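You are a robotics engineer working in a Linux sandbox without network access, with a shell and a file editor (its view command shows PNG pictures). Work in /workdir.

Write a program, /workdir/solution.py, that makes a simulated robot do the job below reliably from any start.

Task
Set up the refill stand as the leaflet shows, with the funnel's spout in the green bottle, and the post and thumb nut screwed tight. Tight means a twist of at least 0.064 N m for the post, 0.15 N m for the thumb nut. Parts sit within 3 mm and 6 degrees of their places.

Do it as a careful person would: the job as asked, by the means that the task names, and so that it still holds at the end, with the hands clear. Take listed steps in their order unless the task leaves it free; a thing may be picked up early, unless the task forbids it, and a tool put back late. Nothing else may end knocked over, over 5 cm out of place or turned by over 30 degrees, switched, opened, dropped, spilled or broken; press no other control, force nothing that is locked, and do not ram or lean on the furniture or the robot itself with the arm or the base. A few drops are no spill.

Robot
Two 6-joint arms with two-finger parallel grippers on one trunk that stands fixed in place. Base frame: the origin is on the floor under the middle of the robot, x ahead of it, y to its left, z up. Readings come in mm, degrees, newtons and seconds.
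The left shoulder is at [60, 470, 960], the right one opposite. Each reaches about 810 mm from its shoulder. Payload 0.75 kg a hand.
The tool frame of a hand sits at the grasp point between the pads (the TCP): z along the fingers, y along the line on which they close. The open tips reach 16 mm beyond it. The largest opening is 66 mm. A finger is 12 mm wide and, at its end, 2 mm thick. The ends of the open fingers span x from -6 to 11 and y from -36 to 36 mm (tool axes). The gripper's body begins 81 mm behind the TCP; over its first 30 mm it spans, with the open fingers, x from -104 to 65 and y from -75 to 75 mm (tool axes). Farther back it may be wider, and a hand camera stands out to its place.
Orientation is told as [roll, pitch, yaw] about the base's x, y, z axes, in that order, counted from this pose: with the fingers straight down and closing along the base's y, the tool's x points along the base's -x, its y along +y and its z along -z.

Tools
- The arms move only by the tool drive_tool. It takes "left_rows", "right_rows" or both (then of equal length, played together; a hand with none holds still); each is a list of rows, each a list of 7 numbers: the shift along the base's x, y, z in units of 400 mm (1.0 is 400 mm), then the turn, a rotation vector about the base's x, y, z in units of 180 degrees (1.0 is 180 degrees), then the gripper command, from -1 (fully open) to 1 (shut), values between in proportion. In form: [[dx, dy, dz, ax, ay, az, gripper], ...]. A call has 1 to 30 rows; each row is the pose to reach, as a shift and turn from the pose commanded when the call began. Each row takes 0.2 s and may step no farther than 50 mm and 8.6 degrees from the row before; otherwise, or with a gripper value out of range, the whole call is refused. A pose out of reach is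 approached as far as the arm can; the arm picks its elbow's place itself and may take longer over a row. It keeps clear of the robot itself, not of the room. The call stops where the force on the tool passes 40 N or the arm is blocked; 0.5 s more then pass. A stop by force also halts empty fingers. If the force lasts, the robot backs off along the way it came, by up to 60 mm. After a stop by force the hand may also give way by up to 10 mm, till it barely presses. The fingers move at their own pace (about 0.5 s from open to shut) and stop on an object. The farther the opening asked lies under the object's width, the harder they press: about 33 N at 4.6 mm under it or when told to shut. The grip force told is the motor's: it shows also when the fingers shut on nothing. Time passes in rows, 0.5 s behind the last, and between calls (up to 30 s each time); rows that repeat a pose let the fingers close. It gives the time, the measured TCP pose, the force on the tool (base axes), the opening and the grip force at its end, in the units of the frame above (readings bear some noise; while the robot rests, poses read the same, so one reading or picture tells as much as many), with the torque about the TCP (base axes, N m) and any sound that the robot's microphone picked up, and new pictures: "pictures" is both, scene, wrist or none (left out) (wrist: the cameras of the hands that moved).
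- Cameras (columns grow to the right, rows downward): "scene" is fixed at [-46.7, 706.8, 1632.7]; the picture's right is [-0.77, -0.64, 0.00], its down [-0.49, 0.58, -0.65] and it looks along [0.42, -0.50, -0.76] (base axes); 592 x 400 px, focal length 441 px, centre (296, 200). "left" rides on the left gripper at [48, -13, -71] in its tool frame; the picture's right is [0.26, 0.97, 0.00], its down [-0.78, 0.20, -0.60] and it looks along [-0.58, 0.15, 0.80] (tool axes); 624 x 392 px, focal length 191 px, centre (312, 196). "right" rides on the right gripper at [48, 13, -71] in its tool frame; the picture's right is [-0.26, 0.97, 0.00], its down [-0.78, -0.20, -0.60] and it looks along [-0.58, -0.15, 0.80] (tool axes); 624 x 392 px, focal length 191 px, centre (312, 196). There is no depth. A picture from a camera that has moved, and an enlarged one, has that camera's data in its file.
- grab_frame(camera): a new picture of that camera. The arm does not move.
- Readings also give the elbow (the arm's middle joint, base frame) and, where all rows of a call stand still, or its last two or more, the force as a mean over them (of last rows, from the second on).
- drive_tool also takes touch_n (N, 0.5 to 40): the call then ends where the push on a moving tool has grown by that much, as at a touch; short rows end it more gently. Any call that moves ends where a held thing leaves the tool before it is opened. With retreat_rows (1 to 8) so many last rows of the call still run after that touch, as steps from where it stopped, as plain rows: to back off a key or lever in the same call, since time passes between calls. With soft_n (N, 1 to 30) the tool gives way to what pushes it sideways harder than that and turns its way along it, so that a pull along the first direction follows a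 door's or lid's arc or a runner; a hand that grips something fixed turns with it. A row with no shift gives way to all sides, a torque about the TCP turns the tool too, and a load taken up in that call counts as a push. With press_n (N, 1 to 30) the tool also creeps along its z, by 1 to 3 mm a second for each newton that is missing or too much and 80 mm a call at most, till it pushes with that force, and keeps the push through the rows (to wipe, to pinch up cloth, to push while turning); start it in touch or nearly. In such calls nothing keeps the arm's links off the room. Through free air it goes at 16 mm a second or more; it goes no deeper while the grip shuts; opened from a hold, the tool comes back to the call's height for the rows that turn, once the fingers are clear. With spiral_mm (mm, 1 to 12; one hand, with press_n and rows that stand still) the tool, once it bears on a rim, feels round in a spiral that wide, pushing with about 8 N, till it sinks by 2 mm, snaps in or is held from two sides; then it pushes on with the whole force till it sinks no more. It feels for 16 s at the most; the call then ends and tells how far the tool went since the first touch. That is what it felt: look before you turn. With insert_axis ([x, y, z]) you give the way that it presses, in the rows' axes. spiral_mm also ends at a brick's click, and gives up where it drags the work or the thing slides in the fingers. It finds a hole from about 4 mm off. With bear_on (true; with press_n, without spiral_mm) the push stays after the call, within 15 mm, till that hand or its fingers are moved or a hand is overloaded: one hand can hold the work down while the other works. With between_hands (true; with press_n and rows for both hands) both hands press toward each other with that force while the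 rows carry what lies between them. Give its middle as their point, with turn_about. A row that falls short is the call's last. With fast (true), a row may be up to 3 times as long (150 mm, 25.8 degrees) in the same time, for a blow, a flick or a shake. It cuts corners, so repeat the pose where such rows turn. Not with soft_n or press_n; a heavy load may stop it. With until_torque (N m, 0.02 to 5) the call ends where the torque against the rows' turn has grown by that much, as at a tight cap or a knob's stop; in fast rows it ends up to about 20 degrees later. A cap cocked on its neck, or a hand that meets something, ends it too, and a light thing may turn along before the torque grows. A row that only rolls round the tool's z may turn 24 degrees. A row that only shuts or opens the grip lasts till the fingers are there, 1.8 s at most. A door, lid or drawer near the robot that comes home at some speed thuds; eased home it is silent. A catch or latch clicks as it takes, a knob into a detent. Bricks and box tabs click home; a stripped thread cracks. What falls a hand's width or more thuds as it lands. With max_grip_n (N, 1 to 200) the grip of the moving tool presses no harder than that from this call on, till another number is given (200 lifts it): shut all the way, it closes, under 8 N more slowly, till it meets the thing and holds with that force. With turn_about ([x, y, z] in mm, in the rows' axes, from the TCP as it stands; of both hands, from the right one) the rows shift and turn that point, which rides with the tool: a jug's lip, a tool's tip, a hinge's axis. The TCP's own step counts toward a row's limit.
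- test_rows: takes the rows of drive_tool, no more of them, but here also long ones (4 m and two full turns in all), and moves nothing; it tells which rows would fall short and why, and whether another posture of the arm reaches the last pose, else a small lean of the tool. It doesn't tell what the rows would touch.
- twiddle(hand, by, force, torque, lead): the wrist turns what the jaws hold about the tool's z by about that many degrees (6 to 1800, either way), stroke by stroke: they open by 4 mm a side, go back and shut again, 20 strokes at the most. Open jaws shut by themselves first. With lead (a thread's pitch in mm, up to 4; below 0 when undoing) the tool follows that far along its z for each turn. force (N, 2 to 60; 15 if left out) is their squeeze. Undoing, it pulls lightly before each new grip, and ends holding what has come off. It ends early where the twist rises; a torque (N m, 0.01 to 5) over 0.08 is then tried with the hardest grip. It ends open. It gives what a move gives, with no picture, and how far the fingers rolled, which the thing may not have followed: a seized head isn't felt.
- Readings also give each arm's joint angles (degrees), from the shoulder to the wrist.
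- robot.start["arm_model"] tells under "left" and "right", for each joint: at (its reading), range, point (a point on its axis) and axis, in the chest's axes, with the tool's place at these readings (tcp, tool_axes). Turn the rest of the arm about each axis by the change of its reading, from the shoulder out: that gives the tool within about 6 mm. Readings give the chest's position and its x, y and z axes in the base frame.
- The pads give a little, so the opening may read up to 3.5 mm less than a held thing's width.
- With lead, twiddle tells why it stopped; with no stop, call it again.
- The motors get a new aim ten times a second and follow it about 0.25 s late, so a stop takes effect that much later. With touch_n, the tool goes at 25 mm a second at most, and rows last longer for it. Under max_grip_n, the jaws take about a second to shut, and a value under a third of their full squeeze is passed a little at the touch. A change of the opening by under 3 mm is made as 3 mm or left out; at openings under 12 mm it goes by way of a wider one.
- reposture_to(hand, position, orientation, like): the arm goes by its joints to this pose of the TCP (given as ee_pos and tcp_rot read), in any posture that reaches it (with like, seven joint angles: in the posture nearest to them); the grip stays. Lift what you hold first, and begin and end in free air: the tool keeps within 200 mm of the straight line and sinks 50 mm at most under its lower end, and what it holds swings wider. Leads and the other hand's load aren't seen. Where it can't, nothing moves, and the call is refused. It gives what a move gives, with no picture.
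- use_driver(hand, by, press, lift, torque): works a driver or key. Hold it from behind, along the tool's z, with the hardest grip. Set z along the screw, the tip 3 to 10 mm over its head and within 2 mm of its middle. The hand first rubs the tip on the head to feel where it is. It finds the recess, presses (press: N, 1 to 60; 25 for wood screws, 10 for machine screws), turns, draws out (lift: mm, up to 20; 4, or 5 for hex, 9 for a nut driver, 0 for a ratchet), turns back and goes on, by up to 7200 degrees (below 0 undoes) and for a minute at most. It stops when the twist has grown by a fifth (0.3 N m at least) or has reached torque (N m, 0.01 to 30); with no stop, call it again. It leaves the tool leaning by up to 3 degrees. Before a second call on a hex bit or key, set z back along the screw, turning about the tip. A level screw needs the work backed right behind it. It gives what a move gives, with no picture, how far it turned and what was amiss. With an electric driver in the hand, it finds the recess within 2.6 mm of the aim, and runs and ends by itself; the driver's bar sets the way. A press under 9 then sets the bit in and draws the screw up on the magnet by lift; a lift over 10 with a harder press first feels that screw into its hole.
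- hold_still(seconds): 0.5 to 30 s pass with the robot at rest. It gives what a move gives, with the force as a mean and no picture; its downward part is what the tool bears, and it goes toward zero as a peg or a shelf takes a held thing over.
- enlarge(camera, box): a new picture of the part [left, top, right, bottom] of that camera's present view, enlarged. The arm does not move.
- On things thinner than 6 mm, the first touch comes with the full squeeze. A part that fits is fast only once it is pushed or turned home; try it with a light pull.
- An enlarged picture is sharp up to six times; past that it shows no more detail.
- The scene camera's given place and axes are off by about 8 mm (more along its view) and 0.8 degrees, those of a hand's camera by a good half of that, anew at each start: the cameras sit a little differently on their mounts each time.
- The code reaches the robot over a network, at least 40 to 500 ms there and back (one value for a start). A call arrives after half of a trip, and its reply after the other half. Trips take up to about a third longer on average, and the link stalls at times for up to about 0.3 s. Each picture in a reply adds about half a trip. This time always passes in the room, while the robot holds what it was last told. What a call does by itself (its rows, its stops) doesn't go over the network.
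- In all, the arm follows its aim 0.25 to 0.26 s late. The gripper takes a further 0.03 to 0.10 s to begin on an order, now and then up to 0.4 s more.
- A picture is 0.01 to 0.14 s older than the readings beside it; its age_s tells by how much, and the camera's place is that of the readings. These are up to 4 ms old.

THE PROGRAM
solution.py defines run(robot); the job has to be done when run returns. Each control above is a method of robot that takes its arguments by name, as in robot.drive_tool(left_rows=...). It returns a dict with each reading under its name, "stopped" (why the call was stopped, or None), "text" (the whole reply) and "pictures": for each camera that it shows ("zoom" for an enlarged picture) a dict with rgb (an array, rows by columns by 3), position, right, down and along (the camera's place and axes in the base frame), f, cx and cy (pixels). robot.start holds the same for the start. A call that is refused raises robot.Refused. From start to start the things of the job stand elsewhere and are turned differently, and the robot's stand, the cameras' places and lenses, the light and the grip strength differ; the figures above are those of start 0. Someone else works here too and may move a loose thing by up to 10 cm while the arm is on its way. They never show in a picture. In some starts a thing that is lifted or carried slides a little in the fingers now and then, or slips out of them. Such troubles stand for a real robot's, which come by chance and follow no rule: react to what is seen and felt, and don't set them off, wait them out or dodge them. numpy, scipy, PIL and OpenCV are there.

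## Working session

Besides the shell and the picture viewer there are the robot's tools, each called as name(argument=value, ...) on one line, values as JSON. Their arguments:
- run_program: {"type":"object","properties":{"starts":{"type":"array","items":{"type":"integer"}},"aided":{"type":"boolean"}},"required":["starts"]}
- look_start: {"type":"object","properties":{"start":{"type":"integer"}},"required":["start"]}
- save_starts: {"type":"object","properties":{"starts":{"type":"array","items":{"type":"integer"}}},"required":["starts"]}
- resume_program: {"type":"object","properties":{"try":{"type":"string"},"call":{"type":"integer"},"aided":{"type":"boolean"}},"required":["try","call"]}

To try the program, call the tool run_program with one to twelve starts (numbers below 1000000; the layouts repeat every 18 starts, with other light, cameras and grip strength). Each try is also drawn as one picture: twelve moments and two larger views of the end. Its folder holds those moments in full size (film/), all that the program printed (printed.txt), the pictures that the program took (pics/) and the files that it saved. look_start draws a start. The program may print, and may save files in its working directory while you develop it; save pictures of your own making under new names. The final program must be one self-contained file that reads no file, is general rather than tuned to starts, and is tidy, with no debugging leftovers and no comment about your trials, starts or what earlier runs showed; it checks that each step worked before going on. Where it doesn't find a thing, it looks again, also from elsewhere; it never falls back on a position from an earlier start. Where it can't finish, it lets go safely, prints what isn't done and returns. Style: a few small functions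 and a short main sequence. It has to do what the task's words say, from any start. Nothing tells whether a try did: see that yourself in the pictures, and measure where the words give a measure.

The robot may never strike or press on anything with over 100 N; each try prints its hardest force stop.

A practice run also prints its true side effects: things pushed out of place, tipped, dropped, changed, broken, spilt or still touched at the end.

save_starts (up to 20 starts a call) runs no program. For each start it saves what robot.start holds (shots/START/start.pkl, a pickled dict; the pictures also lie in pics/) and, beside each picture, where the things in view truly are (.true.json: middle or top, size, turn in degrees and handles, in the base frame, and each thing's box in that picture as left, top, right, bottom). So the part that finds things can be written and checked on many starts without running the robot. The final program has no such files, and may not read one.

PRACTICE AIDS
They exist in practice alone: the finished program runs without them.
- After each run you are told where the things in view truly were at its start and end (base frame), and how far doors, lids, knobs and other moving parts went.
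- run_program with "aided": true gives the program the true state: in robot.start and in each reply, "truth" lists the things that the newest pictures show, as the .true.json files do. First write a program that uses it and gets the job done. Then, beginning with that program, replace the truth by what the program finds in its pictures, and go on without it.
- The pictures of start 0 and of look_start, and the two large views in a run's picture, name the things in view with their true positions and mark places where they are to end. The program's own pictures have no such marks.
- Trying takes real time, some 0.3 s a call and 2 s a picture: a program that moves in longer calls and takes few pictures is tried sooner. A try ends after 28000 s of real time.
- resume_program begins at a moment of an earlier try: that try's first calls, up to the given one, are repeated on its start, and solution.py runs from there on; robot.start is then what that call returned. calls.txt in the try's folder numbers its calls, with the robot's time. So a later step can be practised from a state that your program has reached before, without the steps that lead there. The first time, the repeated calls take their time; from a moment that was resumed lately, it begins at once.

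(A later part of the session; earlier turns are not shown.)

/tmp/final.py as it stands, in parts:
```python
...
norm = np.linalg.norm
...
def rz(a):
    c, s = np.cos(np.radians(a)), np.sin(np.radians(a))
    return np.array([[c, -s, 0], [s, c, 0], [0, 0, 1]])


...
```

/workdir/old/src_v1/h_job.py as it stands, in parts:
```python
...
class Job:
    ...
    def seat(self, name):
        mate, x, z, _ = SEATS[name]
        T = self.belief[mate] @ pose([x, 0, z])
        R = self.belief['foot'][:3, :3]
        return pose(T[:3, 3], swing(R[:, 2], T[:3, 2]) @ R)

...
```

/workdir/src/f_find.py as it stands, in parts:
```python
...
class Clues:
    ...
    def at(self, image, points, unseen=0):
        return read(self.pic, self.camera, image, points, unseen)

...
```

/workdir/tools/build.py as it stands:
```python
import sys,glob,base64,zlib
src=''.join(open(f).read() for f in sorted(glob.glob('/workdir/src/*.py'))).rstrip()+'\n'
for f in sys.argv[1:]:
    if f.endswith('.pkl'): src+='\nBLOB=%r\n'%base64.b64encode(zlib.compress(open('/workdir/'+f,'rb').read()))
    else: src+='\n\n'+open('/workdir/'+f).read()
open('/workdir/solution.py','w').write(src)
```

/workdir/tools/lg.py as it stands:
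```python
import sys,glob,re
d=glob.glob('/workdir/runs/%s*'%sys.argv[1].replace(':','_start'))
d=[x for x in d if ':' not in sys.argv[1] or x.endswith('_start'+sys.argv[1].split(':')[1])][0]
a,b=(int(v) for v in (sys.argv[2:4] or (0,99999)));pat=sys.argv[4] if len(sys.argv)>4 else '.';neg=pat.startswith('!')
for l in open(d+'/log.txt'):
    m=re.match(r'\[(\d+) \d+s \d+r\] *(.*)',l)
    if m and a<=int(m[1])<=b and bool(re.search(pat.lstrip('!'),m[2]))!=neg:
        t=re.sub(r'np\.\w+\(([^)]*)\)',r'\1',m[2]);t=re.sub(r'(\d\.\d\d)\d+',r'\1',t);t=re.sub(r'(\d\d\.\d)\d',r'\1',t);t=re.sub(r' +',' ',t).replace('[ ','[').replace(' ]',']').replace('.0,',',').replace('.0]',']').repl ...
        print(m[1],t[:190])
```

```bash
cd /workdir && python3 tools/lg.py 042:103 38 75 | cut -c1-170 | tail -32; echo; python3 tools/lg.py 042:107 560 700 '!look|down|regrip' | cut -c1-170 | head -70
```

```text
41 hint post 0.21 1.00
41 hint post 0.20 1.00
41 find post [] 0.64
41 find sleeve [0.65 0.65 0.65 0.65] 0.77
41 find ring arm [0.71 0.59 0.59 0.55] 0.73
41 find thumb nut [0.53 0.53 0.53 0.52] 0.72
41 funnel board err [-2.37 1.72 -0.03] tilt 0.3/0 yaw -89.6/-89.0 [452, 121, 781] @ 41
41 post board err [-3.84 0.08 0.98] tilt 0.3/0 yaw -84.6/-85.0 [441, -354, 775] @ 41
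41 foot err [-2.85 0.14 -0.58] tilt 0.4/0 yaw -70.1/-70.0 [477, -136, 765] @ 41
41 cup err [-2.37 1.99 0.89] tilt 4.4/0 yaw 8.8/119.0 [383, 210, 768] @ 41
41 bottle err [-4.42 1.32 -0.81] tilt 91.0/90 yaw 144.5/103.0 [604, 197, 769] @ 41
41 strainer err [-3.67 2.32 1.08] tilt 12.0/13 yaw -11.1/-26.0 [456, 12, 766] @ 41
41 funnel err [0.38 0.17 -5.45] tilt 3.6/0 yaw 6.0/141.0 [547, 23, 798] @ 41
41 lid err [-4.24 1.84 -0.12] tilt 0.1/0 yaw 0.4/84.0 [476, 111, 770] @ 41
41 post err [-2.9 -0.81 -1.23] tilt 1.3/0 yaw -84.7/-85.0 [501, -303, 839] @ 41
41 sleeve err [-3.81 -1.1 -0.1] tilt 0.4/0 yaw -1.7/-85.0 [511, -402, 815] @ 41
41 ring arm err [-3.03 -1.29 -0.6] tilt 7.4/6 yaw 101.0/101.0 [444, -447, 771] @ 41
41 thumb nut err [-3.91 -1.27 -1.86] tilt 19.5/21 yaw -72.9/-39.0 [377, -461, 761] @ 41
42 CHECKPOINT survey table 42
42 STEP position foot
47 look right {funnelB:.81 postB:.85 foot:.06 strainer:.78 funnel:.35 sleeve:.85}
47 again foot 0.22
47 TROUBLE the foot is not where it was foot
48 CHECKPOINT trouble 48
62 review foot {funnelB:.76 postB:.83 foot:.21 strainer:.53 funnel:.67 lid:.68 post:.73 sleeve:.84 ringarm:.77 thumbnut:.73}
62 hint foot 0.24 1.00
62 find foot [0.67 0.67 0.67 0.65] 0.75
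62 review foot {funnelB:.76 postB:.83 strainer:.56 funnel:.68 lid:.67 post:.74 sleeve:.84 ringarm:.77 thumbnut:.73 foot:.75}
62 foot err [-3.41 0.6 -0.06] tilt 0.4/0 yaw -69.8/-70.0 [523, -114, 765] @ 62
62 STEP position foot
67 look right {postB:.77 strainer:.77 funnel:.79 foot:.77}
73 look right {postB:.81 strainer:.74 foot:.80}

564 sits ring arm [-0.96 -0.59 1.07] 1.43 -0.01
564 ring arm err [0.09 1.75 0.1] tilt 1.7/2 yaw 46.4/46.0 [358, -21, 898] @ 564
564 foot err [-0.31 1.55 -0.8] tilt 0.3/0 yaw 46.4/46.0 [363, -16, 765] @ 564
565 CHECKPOINT mount ring arm 565
565 STEP mount thumb nut
565 sits thumb nut [282.5 -11.1 -168.4] 12.8 45.5
565 aside [480. -95. 750.] None
565 aside [480. 85. 750.] None
565 aside [375. -185. 756.] None
565 aside [300. 295. 756.] None
565 aside [270. -170. 750.] None
565 aside [450. 280. 756.] None
565 aside [480. -95. 750.] None
565 aside [480. 85. 750.] None
565 aside [375. -185. 756.] None
565 aside [300. 295. 756.] None
565 aside [270. -170. 750.] None
565 aside [450. 280. 756.] None
565 TROUBLE no hand can bring the thumb nut to its place thumb nut
566 CHECKPOINT trouble 566
582 review thumb nut {funnelB:.81 postB:.77 foot:.64 cup:.79 bottle:.75 strainer:.77 funnel:.78 lid:.71 sleeve:.81 ringarm:.80}
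582 review thumb nut {funnelB:.81 postB:.77 foot:.65 cup:.80 bottle:.76 strainer:.77 funnel:.78 lid:.71 sleeve:.81 ringarm:.81}
582 hint thumb nut 0 1.00
582 hint thumb nut 0 0.60
582 hint thumb nut 0 0.60
582 find thumb nut [0.46 0.44 0.43 0.43] 0.65
582 thumb nut err [0.32 0.41 -0.86] tilt 22.7/24 yaw -43.7/-86.0 [512, -189, 762] @ 582
582 STEP position foot
582 awkward 0.00
582 foot err [-0.61 0.43 -0.8] tilt 0.3/0 yaw 46.7/46.0 [363, -16, 765] @ 582
583 CHECKPOINT position foot 583
583 STEP mount thumb nut
583 sits thumb nut [26.4 -225.1 -166.2] 22.8 -90.3
583 plan thumb nut (21, 'right') 30.0 28 None
602 again thumb nut 0.58
602 TROUBLE the thumb nut is not where it was thumb nut
603 CHECKPOINT trouble 603
617 review thumb nut {funnelB:.82 postB:.79 foot:.81 cup:.76 bottle:.69 funnel:.64 sleeve:.84 ringarm:.77 thumbnut:.57}
617 review thumb nut {funnelB:.82 postB:.80 foot:.81 cup:.75 bottle:.68 funnel:.64 sleeve:.84 ringarm:.77 thumbnut:.58}
617 hint thumb nut 0.60 0.78
617 hint thumb nut 0.57 0.98
617 hint thumb nut 0.52 0.60
617 find thumb nut [0.56 0.56 0.55 0.55] 0.65
617 thumb nut err [0.26 1.56 0.44] tilt 30.5/26 yaw 6.5/-84.0 [511, -187, 762] @ 617
617 STEP mount thumb nut
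617 sits thumb nut [26.4 -223.5 -164.5] 30.4 -39.8
617 plan thumb nut (9.32, 'right') 30.0 28 None
639 in hand [8.26 -0.33 17.6] [-0.51 0. -0.86] 27.0
639 place 2.27
640 STOPPED drive_tool stopped in row 5 (right hand): the held thing left the tool; the commanded pose is now the measured one
641 TROUBLE the right arm was stopped None
642 CHECKPOINT trouble 642
656 review thumb nut {funnelB:.82 postB:.81 foot:.83 cup:.73 bottle:.71 strainer:.79 funnel:.74 post:.71 sleeve:.82 ringarm:.76 thumbnut:.30}
656 review thumb nut {funnelB:.82 postB:.81 foot:.83 cup:.73 bottle:.72 strainer:.79 funnel:.74 post:.74 sleeve:.84 ringarm:.77 thumbnut:.30}
656 hint thumb nut 0.41 0.78
656 hint thumb nut 0.44 0.71
656 hint thumb nut 0.41 0.95
656 find thumb nut [0.55 0.47 0.47 0.47] 0.73
656 thumb nut err [-1.2 1.13 0.04] tilt 0.1/0 yaw -8.9/-90.0 [544, -179, 757] @ 656
656 STEP mount thumb nut
656 sits thumb nut [56.9 -243.5 -170.8] 0.37 -55.2
656 plan thumb nut (14.7, 'right') 20.0 28 None
680 in hand [6.2 -0.47 18] [-0.34 0.02 -0.94] 26.8
680 place 2.28
696 lined up 1.00 [0.47 -0.25 12.9] 0.10 [0. 0. 0.]
```

```bash
cd /workdir && cat > solution.py <<'EOF'
def run(robot):
    print(robot.start['text'][:700])
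    r = robot.grab_frame(camera='left')
    r2 = robot.grab_frame(camera='right')
    for t in {t['name']: t for t in r['truth'] + r2['truth']}.values():
        if t['name'] in ('strainer', 'funnel', 'refill bottle', 'ring arm', 'bottle cup', 'post', 'thumb nut'):
            print({k: v for k, v in t.items() if k in ('name', 'centre', 'tilt', 'yaw', 'foot_top_z', 'size')})
EOF
python3 tools/lg.py 042:114 560 760 'lined|seen|down|STEP|plan|in hand' | cut -c1-150 | sed -n '/mount thumb/,$p' | head -50
```

```text
(no output)
```

resume_program(try="040_start103", call=1076, aided=true)

```text
start 103: the program ran to its end; ended at 1520 s after 2 calls; force stops 0; side effects: rf funnel is still touched; rf strainer is still touched; picture: runs/043_start103/film.png
truly, at the start (base frame, mm): stand foot middle [477.0, -136.0, 765.0], turned -70.0 degrees; spacer sleeve middle [511.0, -402.0, 815.0], turned -85.0 degrees; ring arm middle [444.0, -447.0, 771.0], turned 101.0 degrees; bottle cup middle [383.0, 210.0, 768.0], turned 119.0 degrees; refill bottle middle [604.0, 197.0, 769.0], turned 103.0 degrees; funnel middle [547.0, 23.0, 798.0], turned 141.0 degrees; strainer middle [456.0, 12.0, 766.0], turned -26.0 degrees; funnel lid middle [476.0, 111.0, 770.0], turned 84.0 degrees; post middle [501.0, -303.0, 839.0], turned -85.0 degrees; thumb nut middle [377.0, -461.0, 761.0], turned -39.0 degrees; funnel board middle [452.0, 121.0, 781.0], turned -89.0 degrees; post board middle [441.0, -354.0, 775.0], turned -85.0 degrees; refill stand leaflet middle [737.0, 96.0, 883.0], turned -97.0 degrees
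truly, at the end (base frame, mm): stand foot middle [397.0, -113.0, 765.0], turned 69.0 degrees; spacer sleeve middle [380.0, -160.0, 825.0], turned 70.0 degrees; ring arm middle [395.0, -120.0, 899.0], turned 69.0 degrees; bottle cup middle [408.0, -87.0, 772.0], turned -148.0 degrees; refill bottle middle [408.0, -87.0, 810.0], turned -88.0 degrees; funnel middle [408.0, -87.0, 886.0], turned -177.0 degrees; strainer middle [408.0, -87.0, 932.0], turned -43.0 degrees; funnel lid middle [475.0, 111.0, 770.0], turned 84.0 degrees; post middle [380.0, -160.0, 849.0], turned 62.0 degrees; thumb nut middle [380.0, -160.0, 921.0], turned 107.0 degrees; funnel board middle [451.0, 121.0, 781.0], turned -89.0 degrees; post board middle [440.0, -354.0, 775.0], turned -85.0 degrees; refill stand leaflet middle [737.0, 96.0, 883.0], turned -97.0 degrees; crumpled wet wipe middle [694.0, -276.0, 762.0], its own corners [[628.0, -237.0, 778.0], [660.0, -313.0, 753.0], [730.0, -330.0, 770.0], [719.0, -233.0, 753.0]], 54% lying open
truly, parts that move: hand lotion flip lid turns from 0 (shut) to 150 (open) degrees: -0 at the start, -0 to -0 on the way, -0 at the end; foot talc flip lid turns from 0 (shut) to 150 (open) degrees: -0 at the start, -0 to -0 on the way, -0 at the end
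2.29 times; it has an f, cx and cy of its own
{'name': 'ring arm', 'centre': [395.0, -120.0, 899.0], 'size': [115.0, 46.0, 30.0], 'yaw': 69.0, 'tilt': 0, 'foot_top_z': [884.0, 914.0]}
{'name': 'bottle cup', 'centre': [408.0, -87.0, 772.0], 'size': [58.0, 58.0, 24.0], 'yaw': -148.0, 'tilt': 0, 'foot_top_z': [760.0, 784.0]}
{'name': 'refill bottle', 'centre': [408.0, -87.0, 810.0], 'size': [38.0, 38.0, 92.0], 'yaw': -88.0, 'tilt': 0, 'foot_top_z': [764.0, 856.0]}
{'name': 'funnel', 'centre': [408.0, -87.0, 886.0], 'size': [58.0, 58.0, 84.0], 'yaw': -177.0, 'tilt': 1, 'foot_top_z': [843.0, 929.0]}
{'name': 'strainer', 'centre': [408.0, -87.0, 932.0], 'size': [58.0, 58.0, 21.0], 'yaw': -43.0, 'tilt': 1, 'foot_top_z': [922.0, 943.0]}
{'name': 'post', 'centre': [380.0, -160.0, 849.0], 'size': [12.0, 12.0, 166.0], 'yaw': 62.0, 'tilt': 0, 'foot_top_z': [766.0, 932.0]}
{'name': 'thumb nut', 'centre': [380.0, -160.0, 921.0], 'size': [28.0, 28.0, 14.0], 'yaw': 107.0, 'tilt': 0, 'foot_top_z': [914.0, 928.0]}
```

```bash
cd /workdir && grep -n "STEP mount thumb" runs/042_start114/log.txt | cut -c1-60; python3 tools/lg.py 042:114 0 2000 'lined|seen|down|STEP|plan|in hand' | cut -c1-150 | sed -n '/mount thumb/,/screw thumb/p' | head -60;  python3 tools/lg.py 042:117 100 260 'lined|seen|down|STEP|plan|in hand|STOP' | cut -c1-150 | head -50
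```

```text
240:[507 715s 1093r] STEP mount thumb nut
507 STEP mount thumb nut
507 plan thumb nut (10.5, 'right') 0.00 28 None
525 in hand [2.76 -0.09 18.5] [0.02 0.01 -1.] 27.0
536 lined up 1.00 [-0.05 -0.4 13] 0.33 [0. 0. 0.]
537 down [0.35 -0.78 10.4] [-0.7, -2.1, 11] 0
540 seen [0.23 0.26 10.4] 2.51
548 lined up 1.00 [0.31 0.02 13.4] 0.58 [-0.16 -0.19 0.]
549 down [0.63 -0.23 11.6] [-0.5, 0.2, 3.3] 0
550 down [0.63 -0.13 11.4] [-0.2, -0.6, 6.1] 1
551 down [0.37 0.33 10.6] [0.2, 0.1, 11.8] 2
554 seen [0.1 0.47 10.4] 0.53
566 lined up 1.00 [0.44 0.61 13.2] 0.85 [-0.23 -0.52 0.]
567 down [0.74 0.57 10.2] [0.4, 0.3, 9.6] 0
570 seen [-0.08 0.54 10.2] 0.91
581 lined up 1.00 [-0.28 -0.71 12.2] 1.05 [-0.18 -0.9 0.]
582 down [0.93 -1.37 11.7] [-0.4, -0.3, 9.9] 1
585 seen [0.76 -2.08 11.4] 0.70
593 lined up 1.00 [-0.28 0.24 13.9] 0.43 [-0.71 0.56 0.]
594 down [0.19 0.02 10.1] [0.3, 0.4, 1.2] 0
595 down [0.44 -0.1 9.8] [-0.5, -1, 9.5] 1
598 seen [-0.46 0.83 8.51] 0.40
605 lined up 1.00 [-0.39 -0.12 14] 0.72 [-0.39 -0.02 0.]
606 down [-0.66 0.97 5.12] [0.8, 1.8, 1.3] 0
607 down [-0.45 1.19 1.01] [-1, -0.5, 11.4] 0
610 seen [-1.06 1.14 0.84] 1.04
617 STEP screw thumb nut
109 STOPPED drive_tool stopped in row 9 (right hand): the held thing left the tool; the commanded pose is now the measured one
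125 STEP mount post
125 plan post (5.62, 'right') 0.00 12 None
143 in hand [-0.39 3.6 146.5] [-0.03 -0.05 -1.] 11.0
159 lined up 1.00 [0.94 1.31 16.1] 0.45 [0. 0. 0.]
160 down [6.43 2.85 15.8] [0.7, 3.3, 15] 1
163 seen [2.41 0.95 13.9] 1.25
175 lined up 1.00 [-1.32 -0.22 13.9] 0.86 [-1.68 -0.67 0.]
176 down [5.52 1.41 13.7] [0.8, 3.4, 10.9] 1
179 seen [1.75 -1.11 11.5] 1.28
185 lined up 1.00 [-2.85 0.17 11.8] 0.18 [-2.5 0.11 0.]
186 down [6.46 2.73 11.1] [1, 3.1, 12.5] 1
189 seen [-3.06 0.29 11.2] 1.74
201 lined up 1.00 [-0.92 0.28 11.9] 0.25 [-0.36 -0.09 0.]
202 down [1.88 0.5 6.62] [0.3, 1.4, -0.4] 0
203 down [2.46 1. 4.42] [-0.3, 0.7, 1.5] 0
204 down [2.9 1.04 3.03] [-1.5, 0.2, 0.7] 1
205 down [2.13 -1.18 1.1] [0.5, 0.7, 7.6] 0
208 seen [-1.11 -0.1 0.96] 0.30
215 STEP screw post
```

```bash
cd /workdir && cat > e.py <<'EOF'
from tools.sub import sub
sub('h','''            if at[2] < max(2.5, min(5, seat.drop / 3)):
                return
            on_rim = at[2] > seat.drop - 7
            aside = np.clip(aside - at * [.7, .7, 0], -2.5, 2.5) if on_rim else 1.3 * rz(137 * attempt)[:, 0]
''','''            if at[2] < max(2.5, min(15, seat.drop) * (0.6 if attempt else 0.33)):
                return
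            missed = at[2] > seat.drop - 7 and norm(at[:2]) > 1.2
            aside = np.clip(aside - at * [.7, .7, 0], -2.5, 2.5) if missed else 1.2 * rz(137 * attempt)[:, 0]
''')
EOF
python3 e.py; for r in runs/042_start1*; do echo -n "${r: -3} "; grep -E "^\[[0-9]+ .*(post err|twist)" $r/log.txt | sed -E 's/.*yaw [-0-9.]+\/([-0-9.]+).*/yaw \1/; s/.*twist/tw/' | tr -s ' ' | tr '\n' '|' | cut -c1-420; echo; done
```

```text
103 yaw -85.0|yaw 111.0|tw [0. 0.08 0.08 0.09 0.11 0.04 0.11 0.13 0.07 0.09 0.08 0.01]|tw [0. 0.09 0.06 0.11 0.08 0.06 0.11 0.1 0.04 0.09 0.12 0.05]|yaw 117.0|tw [0. 0.1 0.1 0.12 0.15 0.19 0.2 0.21 0.28 0.27]|yaw 117.0|

104 yaw -94.0|yaw 133.0|tw [0. 0.16 0.1 0.07 0.17 0.09 0.12 0.16 0.13 0.05 0.08 0.1 ]|tw [0. 0.1 0.1 0.11 0.1 0.11 0.04 0.12 0.09 0.09 0.12 0.16]|yaw 115.0|tw [0. 0.13 0.18 0.18 0.23 0.23 0.28]|yaw 115.0|

107 yaw -99.0|yaw 85.0|tw [0. 0.07 0.08 0.14 0.12 0.08 0.04 0.11 0.12 0.07 0.11 0.14]|tw [0. 0.06 0.12 0.12 0.12 0.12 0.04 0.14 0.12 0.04 0.09 0.07]|yaw 69.0|tw [0. 0.15 0.2 0.23 0.25 0.3 ]|yaw 69.0|

108 yaw -101.0|yaw -9.0|tw [0. 0.05 0.03 0.01 0.01 0.02 0.02 0.01 0. 0.01 0. 0.01]|tw [0. 0.09 0.11 0.11 0.13 0.12 0.1 0.16 0.11 0.06 0.14 0.16]|tw [0. 0.11 0.13 0.14 0.11 0.12 0.09 0.13 0.12 0.08 0.12 0.12]|yaw 45.0|tw [0. 0.12 0.2 0.18 0.18 0.19 0.12 0.21 0.24 0.28]|yaw 46.0|

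114 yaw -81.0|yaw -37.0|tw [0. 0.14 0.14 0.11 0.07 0.11 0.1 0.05 0.13 0.13 0.07 0.1 ]|tw [0. 0.1 0.18 0.08 0.06 0.15 0.11 0.07 0.13 0.17 0.09 0.12]|yaw -54.0|tw [ 0. 0.04 0.06 0.04 -0.01 0.05 0.05 0.02 0.01 0.06 0.01 0.02]|tw [0. 0.05 0.03 0. 0.02 0.03 0.04 0.03 0.08 0.05 0.05 0.06]|tw [0. 0.12 0.16 0.17 0.22 0.2 0.26 0.37]|yaw -54.0|

115 yaw -89.0|yaw -113.0|tw [0. 0.1 0.09 0.11 0.13 0.14 0.06 0.07 0.15 0.11 0.1 0.18]|tw [0. 0.1 0.15 0.09 0.13 0.12 0.1 0.14 0.18 0.14 0.12 0.14]|yaw -115.0|tw [0. 0.13 0.17 0.16 0.23 0.24 0.27]|yaw -115.0|

116 yaw -79.0|yaw -86.0|tw [0. 0.08 0.08 0.13 0.09 0.12 0.05 0.13 0.06 0.02 0.06 0.05]|tw [0. 0.12 0.13 0.05 0.13 0.14 0.1 0.1 0.15 0.12 0.14 0.18]|yaw -101.0|tw [0. 0.14 0.17 0.19 0.19 0.27 0.26]|yaw -102.0|

117 yaw -80.0|yaw -82.0|yaw -21.0|tw [0. 0.11 0.17 0.14 0.1 0.12 0.1 0.11 0.11 0.12 0.09 0.1 ]|tw [0. 0.1 0.14 0.07 0.09 0.14 0.11 0.08 0.14 0.09 0.05 0.13]|yaw -21.0|tw [0. 0.04 0.22 0.25 0.24 0.25 0.26]|yaw -21.0|
```

```bash
cd /workdir && python3 tools/build.py devlog.py && rm -rf runs/031_* runs/030_*
```

```text
(no output)
```

run_program(starts=[118,119,120,121,122,123,124,125,126,127,128,129], aided=true)

```text
start 118: the program ran to its end; ended at 1163 s after 923 calls; force stops 0; side effects: none; picture: runs/044_start118/film.png
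truly, at the start (base frame, mm): stand foot middle [343.0, -21.0, 765.0], turned 15.0 degrees; spacer sleeve middle [421.0, -332.0, 815.0], turned -87.0 degrees; ring arm middle [345.0, -280.0, 771.0], turned -87.0 degrees; bottle cup middle [249.0, 330.0, 768.0], turned -94.0 degrees; refill bottle middle [352.0, 340.0, 802.0], turned -177.0 degrees; funnel middle [415.0, 158.0, 792.0], turned -30.0 degrees; strainer middle [294.0, 185.0, 766.0], turned -35.0 degrees; funnel lid middle [308.0, 268.0, 770.0], turned -94.0 degrees; post middle [416.0, -232.0, 839.0], turned -87.0 degrees; thumb nut middle [275.0, -214.0, 763.0], turned -10.0 degrees; post board middle [353.0, -280.0, 775.0], turned -87.0 degrees; funnel board middle [312.0, 267.0, 781.0], turned -94.0 degrees; crumpled wet wipe middle [594.0, -176.0, 762.0], its own corners [[528.0, -137.0, 778.0], [560.0, -213.0, 753.0], [630.0, -230.0, 770.0], [619.0, -133.0, 753.0]], 54% lying open; refill stand leaflet middle [597.0, 216.0, 883.0], turned -93.0 degrees; fresh wet wipe middle [640.0, -291.0, 760.0], its own corners [[564.0, -272.0, 760.0], [565.0, -310.0, 760.0], [715.0, -310.0, 760.0], [714.0, -272.0, 760.0]], 65% lying open; pack of wet wipes middle [640.0, -292.0, 759.0]
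truly, at the end (base frame, mm): stand foot middle [368.0, -71.0, 765.0], turned 44.0 degrees; spacer sleeve middle [333.0, -106.0, 825.0], turned -105.0 degrees; ring arm middle [364.0, -75.0, 899.0], turned 44.0 degrees; bottle cup middle [389.0, -51.0, 772.0], turned 31.0 degrees; refill bottle middle [390.0, -52.0, 810.0], turned 25.0 degrees; funnel middle [389.0, -51.0, 886.0], turned 64.0 degrees; strainer middle [388.0, -50.0, 928.0], turned -148.0 degrees; funnel lid middle [389.0, -50.0, 946.0], turned 102.0 degrees; post middle [333.0, -106.0, 849.0], turned -173.0 degrees; thumb nut middle [333.0, -106.0, 921.0], turned 73.0 degrees; funnel board middle [312.0, 267.0, 781.0], turned -94.0 degrees; post board middle [353.0, -280.0, 775.0], turned -87.0 degrees
truly, parts that move: elbow rub flip lid turns from 0 (shut) to 150 (open) degrees: -0 at the start, -0 to -0 on the way, -0 at the end; night lotion flip lid turns from 0 (shut) to 150 (open) degrees: -0 at the start, -0 to -0 on the way, -0 at the end; hand lotion flip lid turns from 0 (shut) to 150 (open) degrees: -0 at the start, -0 to -0 on the way, -0 at the end
The stand is set up.

start 119: the program ran to its end; ended at 1272 s after 845 calls; force stops 0; side effects: none; picture: runs/044_start119/film.png
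truly, at the start (base frame, mm): stand foot middle [392.0, -102.0, 765.0], turned 153.0 degrees; spacer sleeve middle [409.0, -439.0, 815.0], turned -89.0 degrees; ring arm middle [287.0, -303.0, 771.0], turned -150.0 degrees; bottle cup middle [286.0, 213.0, 768.0], turned -117.0 degrees; refill bottle middle [412.0, 193.0, 802.0], turned 23.0 degrees; funnel middle [465.0, 121.0, 772.0], turned -82.0 degrees; strainer middle [246.0, 56.0, 766.0], turned -73.0 degrees; funnel lid middle [343.0, 100.0, 770.0], turned 10.0 degrees; post middle [408.0, -339.0, 839.0], turned -89.0 degrees; thumb nut middle [456.0, -386.0, 761.0], turned -113.0 degrees; funnel board middle [320.0, 126.0, 781.0], turned -85.0 degrees; post board middle [343.0, -385.0, 775.0], turned -89.0 degrees; crumpled wet wipe middle [594.0, -276.0, 762.0], its own corners [[528.0, -237.0, 778.0], [560.0, -313.0, 753.0], [630.0, -330.0, 770.0], [619.0, -233.0, 753.0]], 54% lying open; fresh wet wipe middle [639.0, -391.0, 760.0], its own corners [[564.0, -373.0, 760.0], [564.0, -410.0, 760.0], [714.0, -410.0, 760.0], [714.0, -372.0, 760.0]], 65% lying open; refill stand leaflet middle [610.0, 52.0, 883.0], turned -89.0 degrees; pack of wet wipes middle [640.0, -392.0, 759.0]
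truly, at the end (base frame, mm): stand foot middle [391.0, -104.0, 765.0], turned 151.0 degrees; spacer sleeve middle [435.0, -128.0, 825.0], turned 32.0 degrees; ring arm middle [397.0, -107.0, 899.0], turned 150.0 degrees; bottle cup middle [367.0, -90.0, 772.0], turned -93.0 degrees; refill bottle middle [366.0, -89.0, 810.0], turned -109.0 degrees; funnel middle [367.0, -90.0, 886.0], turned -120.0 degrees; strainer middle [368.0, -90.0, 928.0], turned -16.0 degrees; funnel lid middle [368.0, -91.0, 946.0], turned -63.0 degrees; post middle [435.0, -128.0, 849.0], turned -38.0 degrees; thumb nut middle [435.0, -128.0, 921.0], turned -136.0 degrees; post board middle [343.0, -385.0, 775.0], turned -90.0 degrees
truly, parts that move: foot talc flip lid turns from 0 (shut) to 150 (open) degrees: -0 at the start, -0 to -0 on the way, -0 at the end
The stand is set up.

start 120: the program ran to its end; ended at 1513 s after 913 calls; force stops 0; side effects: none; picture: runs/044_start120/film.png
truly, at the start (base frame, mm): stand foot middle [434.0, -105.0, 765.0], turned -158.0 degrees; spacer sleeve middle [478.0, -406.0, 815.0], turned -102.0 degrees; ring arm middle [418.0, -336.0, 771.0], turned -102.0 degrees; bottle cup middle [351.0, 227.0, 768.0], turned -85.0 degrees; refill bottle middle [465.0, 273.0, 802.0], turned 30.0 degrees; funnel middle [510.0, 165.0, 798.0], turned -63.0 degrees; strainer middle [408.0, 71.0, 766.0], turned 128.0 degrees; funnel lid middle [421.0, 175.0, 770.0], turned -85.0 degrees; post middle [499.0, -308.0, 839.0], turned -102.0 degrees; thumb nut middle [338.0, -347.0, 763.0], turned -129.0 degrees; funnel board middle [425.0, 175.0, 781.0], turned -85.0 degrees; post board middle [426.0, -338.0, 775.0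], turned -102.0 degrees; refill stand leaflet middle [733.0, 112.0, 883.0], turned -87.0 degrees
truly, at the end (base frame, mm): stand foot middle [408.0, -132.0, 765.0], turned 169.0 degrees; spacer sleeve middle [457.0, -142.0, 825.0], turned 61.0 degrees; ring arm middle [414.0, -133.0, 899.0], turned 168.0 degrees; bottle cup middle [380.0, -127.0, 772.0], turned -70.0 degrees; refill bottle middle [381.0, -127.0, 810.0], turned -96.0 degrees; funnel middle [380.0, -126.0, 886.0], turned -170.0 degrees; strainer middle [380.0, -126.0, 928.0], turned 168.0 degrees; funnel lid middle [380.0, -125.0, 946.0], turned -172.0 degrees; post middle [457.0, -141.0, 849.0], turned 95.0 degrees; thumb nut middle [457.0, -141.0, 921.0], turned 151.0 degrees; post board middle [426.0, -338.0, 775.0], turned -102.0 degrees
truly, parts that move: hand lotion flip lid turns from 0 (shut) to 150 (open) degrees: -0 at the start, -0 to -0 on the way, -0 at the end
The stand is set up.

start 121: the program ran to its end; ended at 1526 s after 1180 calls; force stops 0; side effects: none; picture: runs/044_start121/film.png
truly, at the start (base frame, mm): stand foot middle [477.0, -136.0, 765.0], turned -70.0 degrees; spacer sleeve middle [511.0, -402.0, 815.0], turned -85.0 degrees; ring arm middle [444.0, -447.0, 771.0], turned 101.0 degrees; bottle cup middle [383.0, 210.0, 768.0], turned 119.0 degrees; refill bottle middle [604.0, 197.0, 769.0], turned 103.0 degrees; funnel middle [547.0, 23.0, 798.0], turned 141.0 degrees; strainer middle [456.0, 12.0, 766.0], turned -26.0 degrees; funnel lid middle [476.0, 111.0, 770.0], turned 84.0 degrees; post middle [501.0, -303.0, 839.0], turned -85.0 degrees; thumb nut middle [377.0, -461.0, 761.0], turned -39.0 degrees; funnel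 board middle [452.0, 121.0, 781.0], turned -89.0 degrees; post board middle [441.0, -354.0, 775.0], turned -85.0 degrees; refill stand leaflet middle [737.0, 95.0, 883.0], turned -97.0 degrees; crumpled wet wipe middle [694.0, -276.0, 762.0], its own corners [[628.0, -237.0, 778.0], [660.0, -313.0, 753.0], [730.0, -330.0, 770.0], [719.0, -233.0, 753.0]], 54% lying open
truly, at the end (base frame, mm): stand foot middle [401.0, -116.0, 765.0], turned 66.0 degrees; spacer sleeve middle [380.0, -161.0, 825.0], turned -113.0 degrees; ring arm middle [399.0, -122.0, 899.0], turned 65.0 degrees; bottle cup middle [413.0, -90.0, 772.0], turned -15.0 degrees; refill bottle middle [414.0, -89.0, 810.0], turned 89.0 degrees; funnel middle [414.0, -90.0, 886.0], turned 139.0 degrees; strainer middle [414.0, -90.0, 928.0], turned -23.0 degrees; funnel lid middle [415.0, -90.0, 946.0], turned 11.0 degrees; post middle [381.0, -161.0, 849.0], turned -64.0 degrees; thumb nut middle [381.0, -161.0, 921.0], turned 84.0 degrees; post board middle [441.0, -354.0, 775.0], turned -85.0 degrees
truly, parts that move: elbow rub flip lid turns from 0 (shut) to 150 (open) degrees: -0 at the start, -0 to -0 on the way, -0 at the end; hand lotion flip lid turns from 0 (shut) to 150 (open) degrees: -0 at the start, -0 to -0 on the way, -0 at the end; foot talc flip lid turns from 0 (shut) to 150 (open) degrees: -0 at the start, -0 to -0 on the way, -0 at the end
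Trying again: the thumb nut does not go in.
The stand is set up.

start 122: the program ran to its end; ended at 1568 s after 1087 calls; force stops 0; side effects: none; picture: runs/044_start122/film.png
truly, at the start (base frame, mm): stand foot middle [426.0, -72.0, 765.0], turned -89.0 degrees; spacer sleeve middle [398.0, -397.0, 815.0], turned -94.0 degrees; ring arm middle [327.0, -257.0, 771.0], turned 22.0 degrees; bottle cup middle [266.0, 199.0, 768.0], turned -74.0 degrees; refill bottle middle [412.0, 262.0, 802.0], turned -107.0 degrees; funnel middle [464.0, 108.0, 798.0], turned -170.0 degrees; strainer middle [372.0, 82.0, 766.0], turned 66.0 degrees; funnel lid middle [344.0, 161.0, 770.0], turned -74.0 degrees; post middle [405.0, -298.0, 839.0], turned -94.0 degrees; thumb nut middle [448.0, -320.0, 762.0], turned 169.0 degrees; post board middle [337.0, -338.0, 775.0], turned -94.0 degrees; funnel board middle [347.0, 162.0, 781.0], turned -74.0 degrees; crumpled wet wipe middle [594.0, -226.0, 762.0], its own corners [[528.0, -187.0, 778.0], [560.0, -263.0, 753.0], [630.0, -280.0, 770.0], [619.0, -183.0, 753.0]], 54% lying open; refill stand leaflet middle [626.0, 133.0, 883.0], turned -87.0 degrees; fresh wet wipe middle [639.0, -341.0, 760.0], its own corners [[564.0, -323.0, 760.0], [564.0, -360.0, 760.0], [714.0, -360.0, 760.0], [714.0, -322.0, 760.0]], 65% lying open; pack of wet wipes middle [640.0, -342.0, 759.0]
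truly, at the end (base frame, mm): stand foot middle [344.0, -92.0, 765.0], turned 174.0 degrees; spacer sleeve middle [394.0, -97.0, 825.0], turned 118.0 degrees; ring arm middle [350.0, -93.0, 899.0], turned 175.0 degrees; bottle cup middle [317.0, -90.0, 772.0], turned 148.0 degrees; refill bottle middle [318.0, -90.0, 810.0], turned -93.0 degrees; funnel middle [316.0, -91.0, 886.0], turned 48.0 degrees; strainer middle [317.0, -91.0, 928.0], turned 9.0 degrees; funnel lid middle [317.0, -92.0, 946.0], turned 42.0 degrees; post middle [394.0, -97.0, 849.0], turned -110.0 degrees; thumb nut middle [394.0, -97.0, 921.0], turned -142.0 degrees; post board middle [336.0, -338.0, 775.0], turned -94.0 degrees; funnel board middle [347.0, 162.0, 781.0], turned -74.0 degrees
truly, parts that move: elbow rub flip lid turns from 0 (shut) to 150 (open) degrees: -0 at the start, -0 to -0 on the way, -0 at the end; night lotion flip lid turns from 0 (shut) to 150 (open) degrees: -0 at the start, -0 to -0 on the way, -0 at the end
The stand is set up.

start 123: the program ran to its end; ended at 1119 s after 923 calls; force stops 0; side effects: none; picture: runs/044_start123/film.png
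truly, at the start (base frame, mm): stand foot middle [389.0, 40.0, 765.0], turned 19.0 degrees; spacer sleeve middle [420.0, -274.0, 815.0], turned -82.0 degrees; ring arm middle [359.0, -191.0, 771.0], turned -82.0 degrees; bottle cup middle [300.0, 332.0, 768.0], turned -98.0 degrees; refill bottle middle [424.0, 348.0, 802.0], turned 23.0 degrees; funnel middle [468.0, 206.0, 771.0], turned 119.0 degrees; strainer middle [281.0, 165.0, 766.0], turned -76.0 degrees; funnel lid middle [380.0, 267.0, 770.0], turned -102.0 degrees; post middle [406.0, -175.0, 839.0], turned -82.0 degrees; thumb nut middle [359.0, -294.0, 763.0], turned -44.0 degrees; funnel board middle [359.0, 264.0, 781.0], turned -98.0 degrees; refill stand leaflet middle [645.0, 198.0, 883.0], turned -93.0 degrees; post board middle [348.0, -228.0, 775.0], turned -82.0 degrees; crumpled wet wipe middle [594.0, -126.0, 762.0], its own corners [[528.0, -87.0, 778.0], [560.0, -163.0, 753.0], [630.0, -180.0, 770.0], [619.0, -83.0, 753.0]], 54% lying open
truly, at the end (base frame, mm): stand foot middle [372.0, -15.0, 765.0], turned 47.0 degrees; spacer sleeve middle [338.0, -52.0, 825.0], turned 20.0 degrees; ring arm middle [367.0, -20.0, 899.0], turned 47.0 degrees; bottle cup middle [392.0, 5.0, 772.0], turned -106.0 degrees; refill bottle middle [391.0, 5.0, 810.0], turned 85.0 degrees; funnel middle [391.0, 5.0, 886.0], turned -2.0 degrees; strainer middle [391.0, 5.0, 928.0], turned -122.0 degrees; funnel lid middle [392.0, 5.0, 946.0], turned -16.0 degrees; post middle [338.0, -52.0, 849.0], turned -73.0 degrees; thumb nut middle [338.0, -52.0, 921.0], turned 35.0 degrees; funnel board middle [359.0, 265.0, 781.0], turned -98.0 degrees; post board middle [348.0, -229.0, 775.0], turned -82.0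 degrees
truly, parts that move: foot talc flip lid turns from 0 (shut) to 150 (open) degrees: -0 at the start, -0 to -0 on the way, -0 at the end
The stand is set up.

start 124: the program ran to its end; ended at 1442 s after 1011 calls; force stops 0; side effects: none; picture: runs/044_start124/film.png
truly, at the start (base frame, mm): stand foot middle [378.0, -69.0, 765.0], turned 17.0 degrees; spacer sleeve middle [417.0, -333.0, 815.0], turned -90.0 degrees; ring arm middle [352.0, -247.0, 771.0], turned -91.0 degrees; bottle cup middle [331.0, 291.0, 766.0], turned 8.0 degrees; refill bottle middle [421.0, 15.0, 780.0], turned -165.0 degrees; funnel middle [271.0, 170.0, 798.0], turned -2.0 degrees; strainer middle [295.0, 59.0, 765.0], turned -109.0 degrees; funnel lid middle [423.0, 258.0, 770.0], turned 71.0 degrees; post middle [416.0, -233.0, 839.0], turned -90.0 degrees; thumb nut middle [341.0, -342.0, 763.0], turned -27.0 degrees; post board middle [352.0, -279.0, 775.0], turned -90.0 degrees; funnel board middle [350.0, 175.0, 781.0], turned -90.0 degrees; crumpled wet wipe middle [594.0, -226.0, 762.0], its own corners [[528.0, -187.0, 778.0], [560.0, -263.0, 753.0], [630.0, -280.0, 770.0], [619.0, -183.0, 753.0]], 54% lying open; refill stand leaflet middle [663.0, 68.0, 883.0], turned -90.0 degrees
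truly, at the end (base frame, mm): stand foot middle [365.0, -57.0, 765.0], turned 49.0 degrees; spacer sleeve middle [331.0, -94.0, 825.0], turned 80.0 degrees; ring arm middle [360.0, -62.0, 899.0], turned 49.0 degrees; bottle cup middle [383.0, -36.0, 772.0], turned -141.0 degrees; refill bottle middle [383.0, -36.0, 810.0], turned -26.0 degrees; funnel middle [383.0, -37.0, 886.0], turned 106.0 degrees; strainer middle [383.0, -37.0, 928.0], turned 178.0 degrees; funnel lid middle [384.0, -38.0, 946.0], turned -93.0 degrees; post middle [332.0, -95.0, 849.0], turned -25.0 degrees; thumb nut middle [332.0, -95.0, 921.0], turned 145.0 degrees; post board middle [352.0, -279.0, 775.0], turned -90.0 degrees; funnel board middle [350.0, 175.0, 781.0], turned -90.0 degrees
truly, parts that move: night lotion flip lid turns from 0 (shut) to 150 (open) degrees: -0 at the start, -0 to -0 on the way, -0 at the end
The stand is set up.

start 125: the program ran to its end; ended at 1399 s after 1052 calls; force stops 0; side effects: none; picture: runs/044_start125/film.png
truly, at the start (base frame, mm): stand foot middle [436.0, -14.0, 765.0], turned -23.0 degrees; spacer sleeve middle [448.0, -311.0, 815.0], turned -99.0 degrees; ring arm middle [315.0, -341.0, 770.0], turned -29.0 degrees; bottle cup middle [323.0, 316.0, 768.0], turned 81.0 degrees; refill bottle middle [460.0, 305.0, 802.0], turned -105.0 degrees; funnel middle [507.0, 165.0, 770.0], turned -106.0 degrees; strainer middle [352.0, 115.0, 766.0], turned 110.0 degrees; funnel lid middle [378.0, 225.0, 770.0], turned -88.0 degrees; post middle [464.0, -213.0, 839.0], turned -99.0 degrees; thumb nut middle [512.0, -189.0, 762.0], turned -86.0 degrees; post board middle [392.0, -247.0, 775.0], turned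 -99.0 degrees; funnel board middle [382.0, 225.0, 781.0], turned -88.0 degrees; refill stand leaflet middle [692.0, 123.0, 883.0], turned -91.0 degrees; crumpled wet wipe middle [644.0, -176.0, 762.0], its own corners [[578.0, -137.0, 778.0], [610.0, -213.0, 753.0], [680.0, -230.0, 770.0], [669.0, -133.0, 753.0]], 54% lying open; fresh wet wipe middle [689.0, -291.0, 760.0], its own corners [[614.0, -273.0, 760.0], [614.0, -310.0, 760.0], [764.0, -310.0, 760.0], [764.0, -272.0, 760.0]], 65% lying open; pack of wet wipes middle [690.0, -292.0, 759.0]
truly, at the end (base frame, mm): stand foot middle [361.0, -20.0, 765.0], turned 48.0 degrees; spacer sleeve middle [327.0, -57.0, 825.0], turned 10.0 degrees; ring arm middle [356.0, -24.0, 899.0], turned 48.0 degrees; bottle cup middle [380.0, 1.0, 772.0], turned -48.0 degrees; refill bottle middle [380.0, 1.0, 810.0], turned 58.0 degrees; funnel middle [379.0, 2.0, 886.0], turned -138.0 degrees; strainer middle [379.0, 1.0, 928.0], turned -176.0 degrees; funnel lid middle [379.0, 1.0, 946.0], turned -13.0 degrees; post middle [327.0, -57.0, 849.0], turned 60.0 degrees; thumb nut middle [327.0, -57.0, 921.0], turned 22.0 degrees; post board middle [388.0, -252.0, 775.0], turned -101.0 degrees; funnel board middle [382.0, 225.0, 781.0], turned -88.0 degrees
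truly, parts that move: hand lotion flip lid turns from 0 (shut) to 150 (open) degrees: -0 at the start, -0 to -0 on the way, -0 at the end; foot talc flip lid turns from 0 (shut) to 150 (open) degrees: -0 at the start, -0 to -0 on the way, -0 at the end
Trying again: the foot is not where it was.
Trying again: no hand can bring the thumb nut to its place.
Trying again: the thumb nut is not found.
Trying again: something is in the way of the left hand.
The stand is set up.

start 126: the program ran to its end; ended at 1184 s after 965 calls; force stops 0; side effects: none; picture: runs/044_start126/film.png
truly, at the start (base frame, mm): stand foot middle [476.0, -78.0, 765.0], turned -34.0 degrees; spacer sleeve middle [511.0, -396.0, 815.0], turned -101.0 degrees; ring arm middle [440.0, -267.0, 771.0], turned -13.0 degrees; bottle cup middle [358.0, 284.0, 767.0], turned 124.0 degrees; refill bottle middle [444.0, 252.0, 802.0], turned 10.0 degrees; funnel middle [495.0, 86.0, 798.0], turned 38.0 degrees; strainer middle [523.0, 261.0, 766.0], turned 59.0 degrees; funnel lid middle [364.0, 82.0, 770.0], turned -75.0 degrees; post middle [530.0, -298.0, 839.0], turned -101.0 degrees; thumb nut middle [350.0, -367.0, 763.0], turned 123.0 degrees; post board middle [458.0, -330.0, 775.0], turned -101.0 degrees; funnel board middle [446.0, 177.0, 781.0], turned -85.0 degrees
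truly, at the end (base frame, mm): stand foot middle [429.0, -75.0, 765.0], turned 46.0 degrees; spacer sleeve middle [395.0, -111.0, 825.0], turned 36.0 degrees; ring arm middle [425.0, -80.0, 899.0], turned 46.0 degrees; bottle cup middle [449.0, -56.0, 772.0], turned 167.0 degrees; refill bottle middle [449.0, -56.0, 810.0], turned -155.0 degrees; funnel middle [448.0, -54.0, 886.0], turned 68.0 degrees; strainer middle [448.0, -54.0, 928.0], turned -21.0 degrees; funnel lid middle [448.0, -53.0, 946.0], turned -173.0 degrees; post middle [395.0, -111.0, 849.0], turned 52.0 degrees; thumb nut middle [395.0, -111.0, 921.0], turned 79.0 degrees; post board middle [458.0, -330.0, 775.0], turned -101.0 degrees
truly, parts that move: night lotion flip lid turns from 0 (shut) to 150 (open) degrees: -0 at the start, -0 to -0 on the way, -0 at the end; hand lotion flip lid turns from 0 (shut) to 150 (open) degrees: -0 at the start, -0 to -0 on the way, -0 at the end
The stand is set up.

start 127: the program ran to its end; ended at 1515 s after 1221 calls; force stops 0; side effects: none; picture: runs/044_start127/film.png
truly, at the start (base frame, mm): stand foot middle [484.0, -81.0, 765.0], turned 158.0 degrees; spacer sleeve middle [516.0, -389.0, 815.0], turned -99.0 degrees; ring arm middle [444.0, -339.0, 771.0], turned -93.0 degrees; bottle cup middle [371.0, 215.0, 768.0], turned -91.0 degrees; refill bottle middle [480.0, 250.0, 802.0], turned 12.0 degrees; funnel middle [546.0, 91.0, 792.0], turned 68.0 degrees; strainer middle [540.0, 174.0, 766.0], turned 171.0 degrees; funnel lid middle [433.0, 155.0, 770.0], turned -91.0 degrees; post middle [532.0, -290.0, 839.0], turned -99.0 degrees; thumb nut middle [378.0, -223.0, 763.0], turned -72.0 degrees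; funnel board middle [437.0, 155.0, 781.0], turned -91.0 degrees; post board middle [461.0, -324.0, 775.0], turned -99.0 degrees; refill stand leaflet middle [729.0, 151.0, 883.0], turned -96.0 degrees
truly, at the end (base frame, mm): stand foot middle [412.0, -121.0, 765.0], turned 139.0 degrees; spacer sleeve middle [451.0, -154.0, 825.0], turned 52.0 degrees; ring arm middle [417.0, -125.0, 899.0], turned 139.0 degrees; bottle cup middle [392.0, -103.0, 772.0], turned -78.0 degrees; refill bottle middle [391.0, -102.0, 810.0], turned 56.0 degrees; funnel middle [392.0, -103.0, 886.0], turned 62.0 degrees; strainer middle [391.0, -103.0, 928.0], turned -178.0 degrees; funnel lid middle [391.0, -102.0, 946.0], turned -175.0 degrees; post middle [450.0, -153.0, 849.0], turned 47.0 degrees; thumb nut middle [450.0, -153.0, 921.0], turned -4.0 degrees; post board middle [463.0, -321.0, 775.0], turned -98.0 degrees
truly, parts that move: night lotion flip lid turns from 0 (shut) to 150 (open) degrees: -0 at the start, -0 to -0 on the way, -0 at the end; elbow rub flip lid turns from 0 (shut) to 150 (open) degrees: -0 at the start, -0 to -0 on the way, -0 at the end
Trying again: the foot is not where it was.
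Trying again: the post is not where it was.
Trying again: the post does not go in.
The stand is set up.

start 128: the program ran to its end; ended at 1269 s after 1044 calls; force stops 0; side effects: none; picture: runs/044_start128/film.png
truly, at the start (base frame, mm): stand foot middle [392.0, -19.0, 765.0], turned -180.0 degrees; spacer sleeve middle [480.0, -275.0, 815.0], turned -87.0 degrees; ring arm middle [342.0, -280.0, 771.0], turned 99.0 degrees; bottle cup middle [325.0, 374.0, 768.0], turned -87.0 degrees; refill bottle middle [400.0, 364.0, 802.0], turned -177.0 degrees; funnel middle [472.0, 256.0, 798.0], turned 82.0 degrees; strainer middle [317.0, 188.0, 766.0], turned -34.0 degrees; funnel lid middle [483.0, 159.0, 769.0], turned -29.0 degrees; post middle [476.0, -175.0, 839.0], turned -87.0 degrees; thumb nut middle [316.0, -175.0, 763.0], turned -110.0 degrees; funnel board middle [377.0, 273.0, 781.0], turned -93.0 degrees; post board middle [413.0, -223.0, 775.0], turned -87.0 degrees
truly, at the end (base frame, mm): stand foot middle [344.0, -56.0, 765.0], turned 163.0 degrees; spacer sleeve middle [391.0, -71.0, 825.0], turned -66.0 degrees; ring arm middle [350.0, -58.0, 899.0], turned 163.0 degrees; bottle cup middle [318.0, -49.0, 772.0], turned 142.0 degrees; refill bottle middle [318.0, -49.0, 810.0], turned 143.0 degrees; funnel middle [318.0, -49.0, 886.0], turned 56.0 degrees; strainer middle [318.0, -48.0, 928.0], turned -163.0 degrees; funnel lid middle [318.0, -49.0, 946.0], turned -45.0 degrees; thumb nut middle [392.0, -71.0, 921.0], turned 10.0 degrees; funnel board middle [377.0, 273.0, 781.0], turned -93.0 degrees; post board middle [412.0, -224.0, 775.0], turned -87.0 degrees
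truly, parts that move: spray bottle trigger turns from 0 (shut) to 20 (open) degrees: -0 at the start, -0 to -0 on the way, -0 at the end; elbow rub flip lid turns from 0 (shut) to 150 (open) degrees: -0 at the start, -0 to -0 on the way, -0 at the end; night lotion flip lid turns from 0 (shut) to 150 (open) degrees: -0 at the start, -0 to -0 on the way, -0 at the end
Trying again: the right arm was stopped.
Trying again: the left arm was stopped.
Trying again: the left arm was stopped.
The stand is set up.

start 129: the program ran to its end; ended at 521 s after 274 calls; force stops 2, the hardest at 45 N; side effects: none; picture: runs/044_start129/film.png
truly, at the start (base frame, mm): stand foot middle [296.0, -90.0, 765.0], turned 168.0 degrees; spacer sleeve middle [363.0, -364.0, 815.0], turned -84.0 degrees; ring arm middle [285.0, -246.0, 771.0], turned 83.0 degrees; bottle cup middle [247.0, 281.0, 767.0], turned -167.0 degrees; refill bottle middle [326.0, 208.0, 802.0], turned -74.0 degrees; funnel middle [362.0, 78.0, 798.0], turned -116.0 degrees; strainer middle [267.0, 83.0, 766.0], turned 137.0 degrees; funnel lid middle [241.0, 194.0, 770.0], turned 82.0 degrees; post middle [352.0, -265.0, 839.0], turned -84.0 degrees; thumb nut middle [272.0, -406.0, 763.0], turned 124.0 degrees; fresh wet wipe middle [590.0, -341.0, 760.0], its own corners [[514.0, -322.0, 760.0], [515.0, -360.0, 760.0], [665.0, -360.0, 760.0], [664.0, -322.0, 760.0]], 65% lying open; pack of wet wipes middle [590.0, -342.0, 759.0]; post board middle [292.0, -317.0, 775.0], turned -84.0 degrees; plastic basket middle [623.0, -293.0, 788.0], turned -90.0 degrees; crumpled wet wipe middle [544.0, -226.0, 762.0], its own corners [[478.0, -187.0, 778.0], [510.0, -263.0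, 753.0], [580.0, -280.0, 770.0], [569.0, -183.0, 753.0]], 54% lying open; funnel board middle [280.0, 171.0, 781.0], turned -84.0 degrees
truly, at the end (base frame, mm): stand foot middle [296.0, -89.0, 765.0], turned 168.0 degrees; spacer sleeve middle [363.0, -364.0, 815.0], turned -84.0 degrees; ring arm middle [286.0, -253.0, 771.0], turned 80.0 degrees; bottle cup middle [247.0, 281.0, 767.0], turned -167.0 degrees; refill bottle middle [326.0, 208.0, 802.0], turned -74.0 degrees; funnel middle [362.0, 78.0, 798.0], turned -116.0 degrees; strainer middle [267.0, 83.0, 766.0], turned 137.0 degrees; funnel lid middle [241.0, 194.0, 770.0], turned 82.0 degrees; post middle [268.0, -192.0, 756.0], turned -78.0 degrees; thumb nut middle [272.0, -406.0, 763.0], turned 124.0 degrees; post board middle [292.0, -317.0, 775.0], turned -84.0 degrees; funnel board middle [280.0, 171.0, 781.0], turned -84.0 degrees; dish cloth middle [493.0, -642.0, 751.0], its own corners [[398.0, -543.0, 751.0], [393.0, -731.0, 751.0], [581.0, -738.0, 751.0], [587.0, -550.0, 751.0]], 100% lying open
truly, parts that move: foot talc flip lid turns from 0 (shut) to 150 (open) degrees: -0 at the start, -0 to -0 on the way, -0 at the end
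Trying again: the right arm was stopped.
Trying again: something is in the way of the right hand.
Trying again: the right arm was stopped.
Trying again: no hand can bring the post to its place.
Trying again: no hand can bring the post to its place.
Trying again: the post is not where it was.
Trying again: the right arm was stopped.
Trying again: the post is not where it was.
Not done: mount the post, screw the post, mount the sleeve, mount the cup, mount the bottle, mount the ring arm, mount the thumb nut, screw the thumb nut, mount the funnel, mount the strainer, mount the lid, inspect the stand.
```

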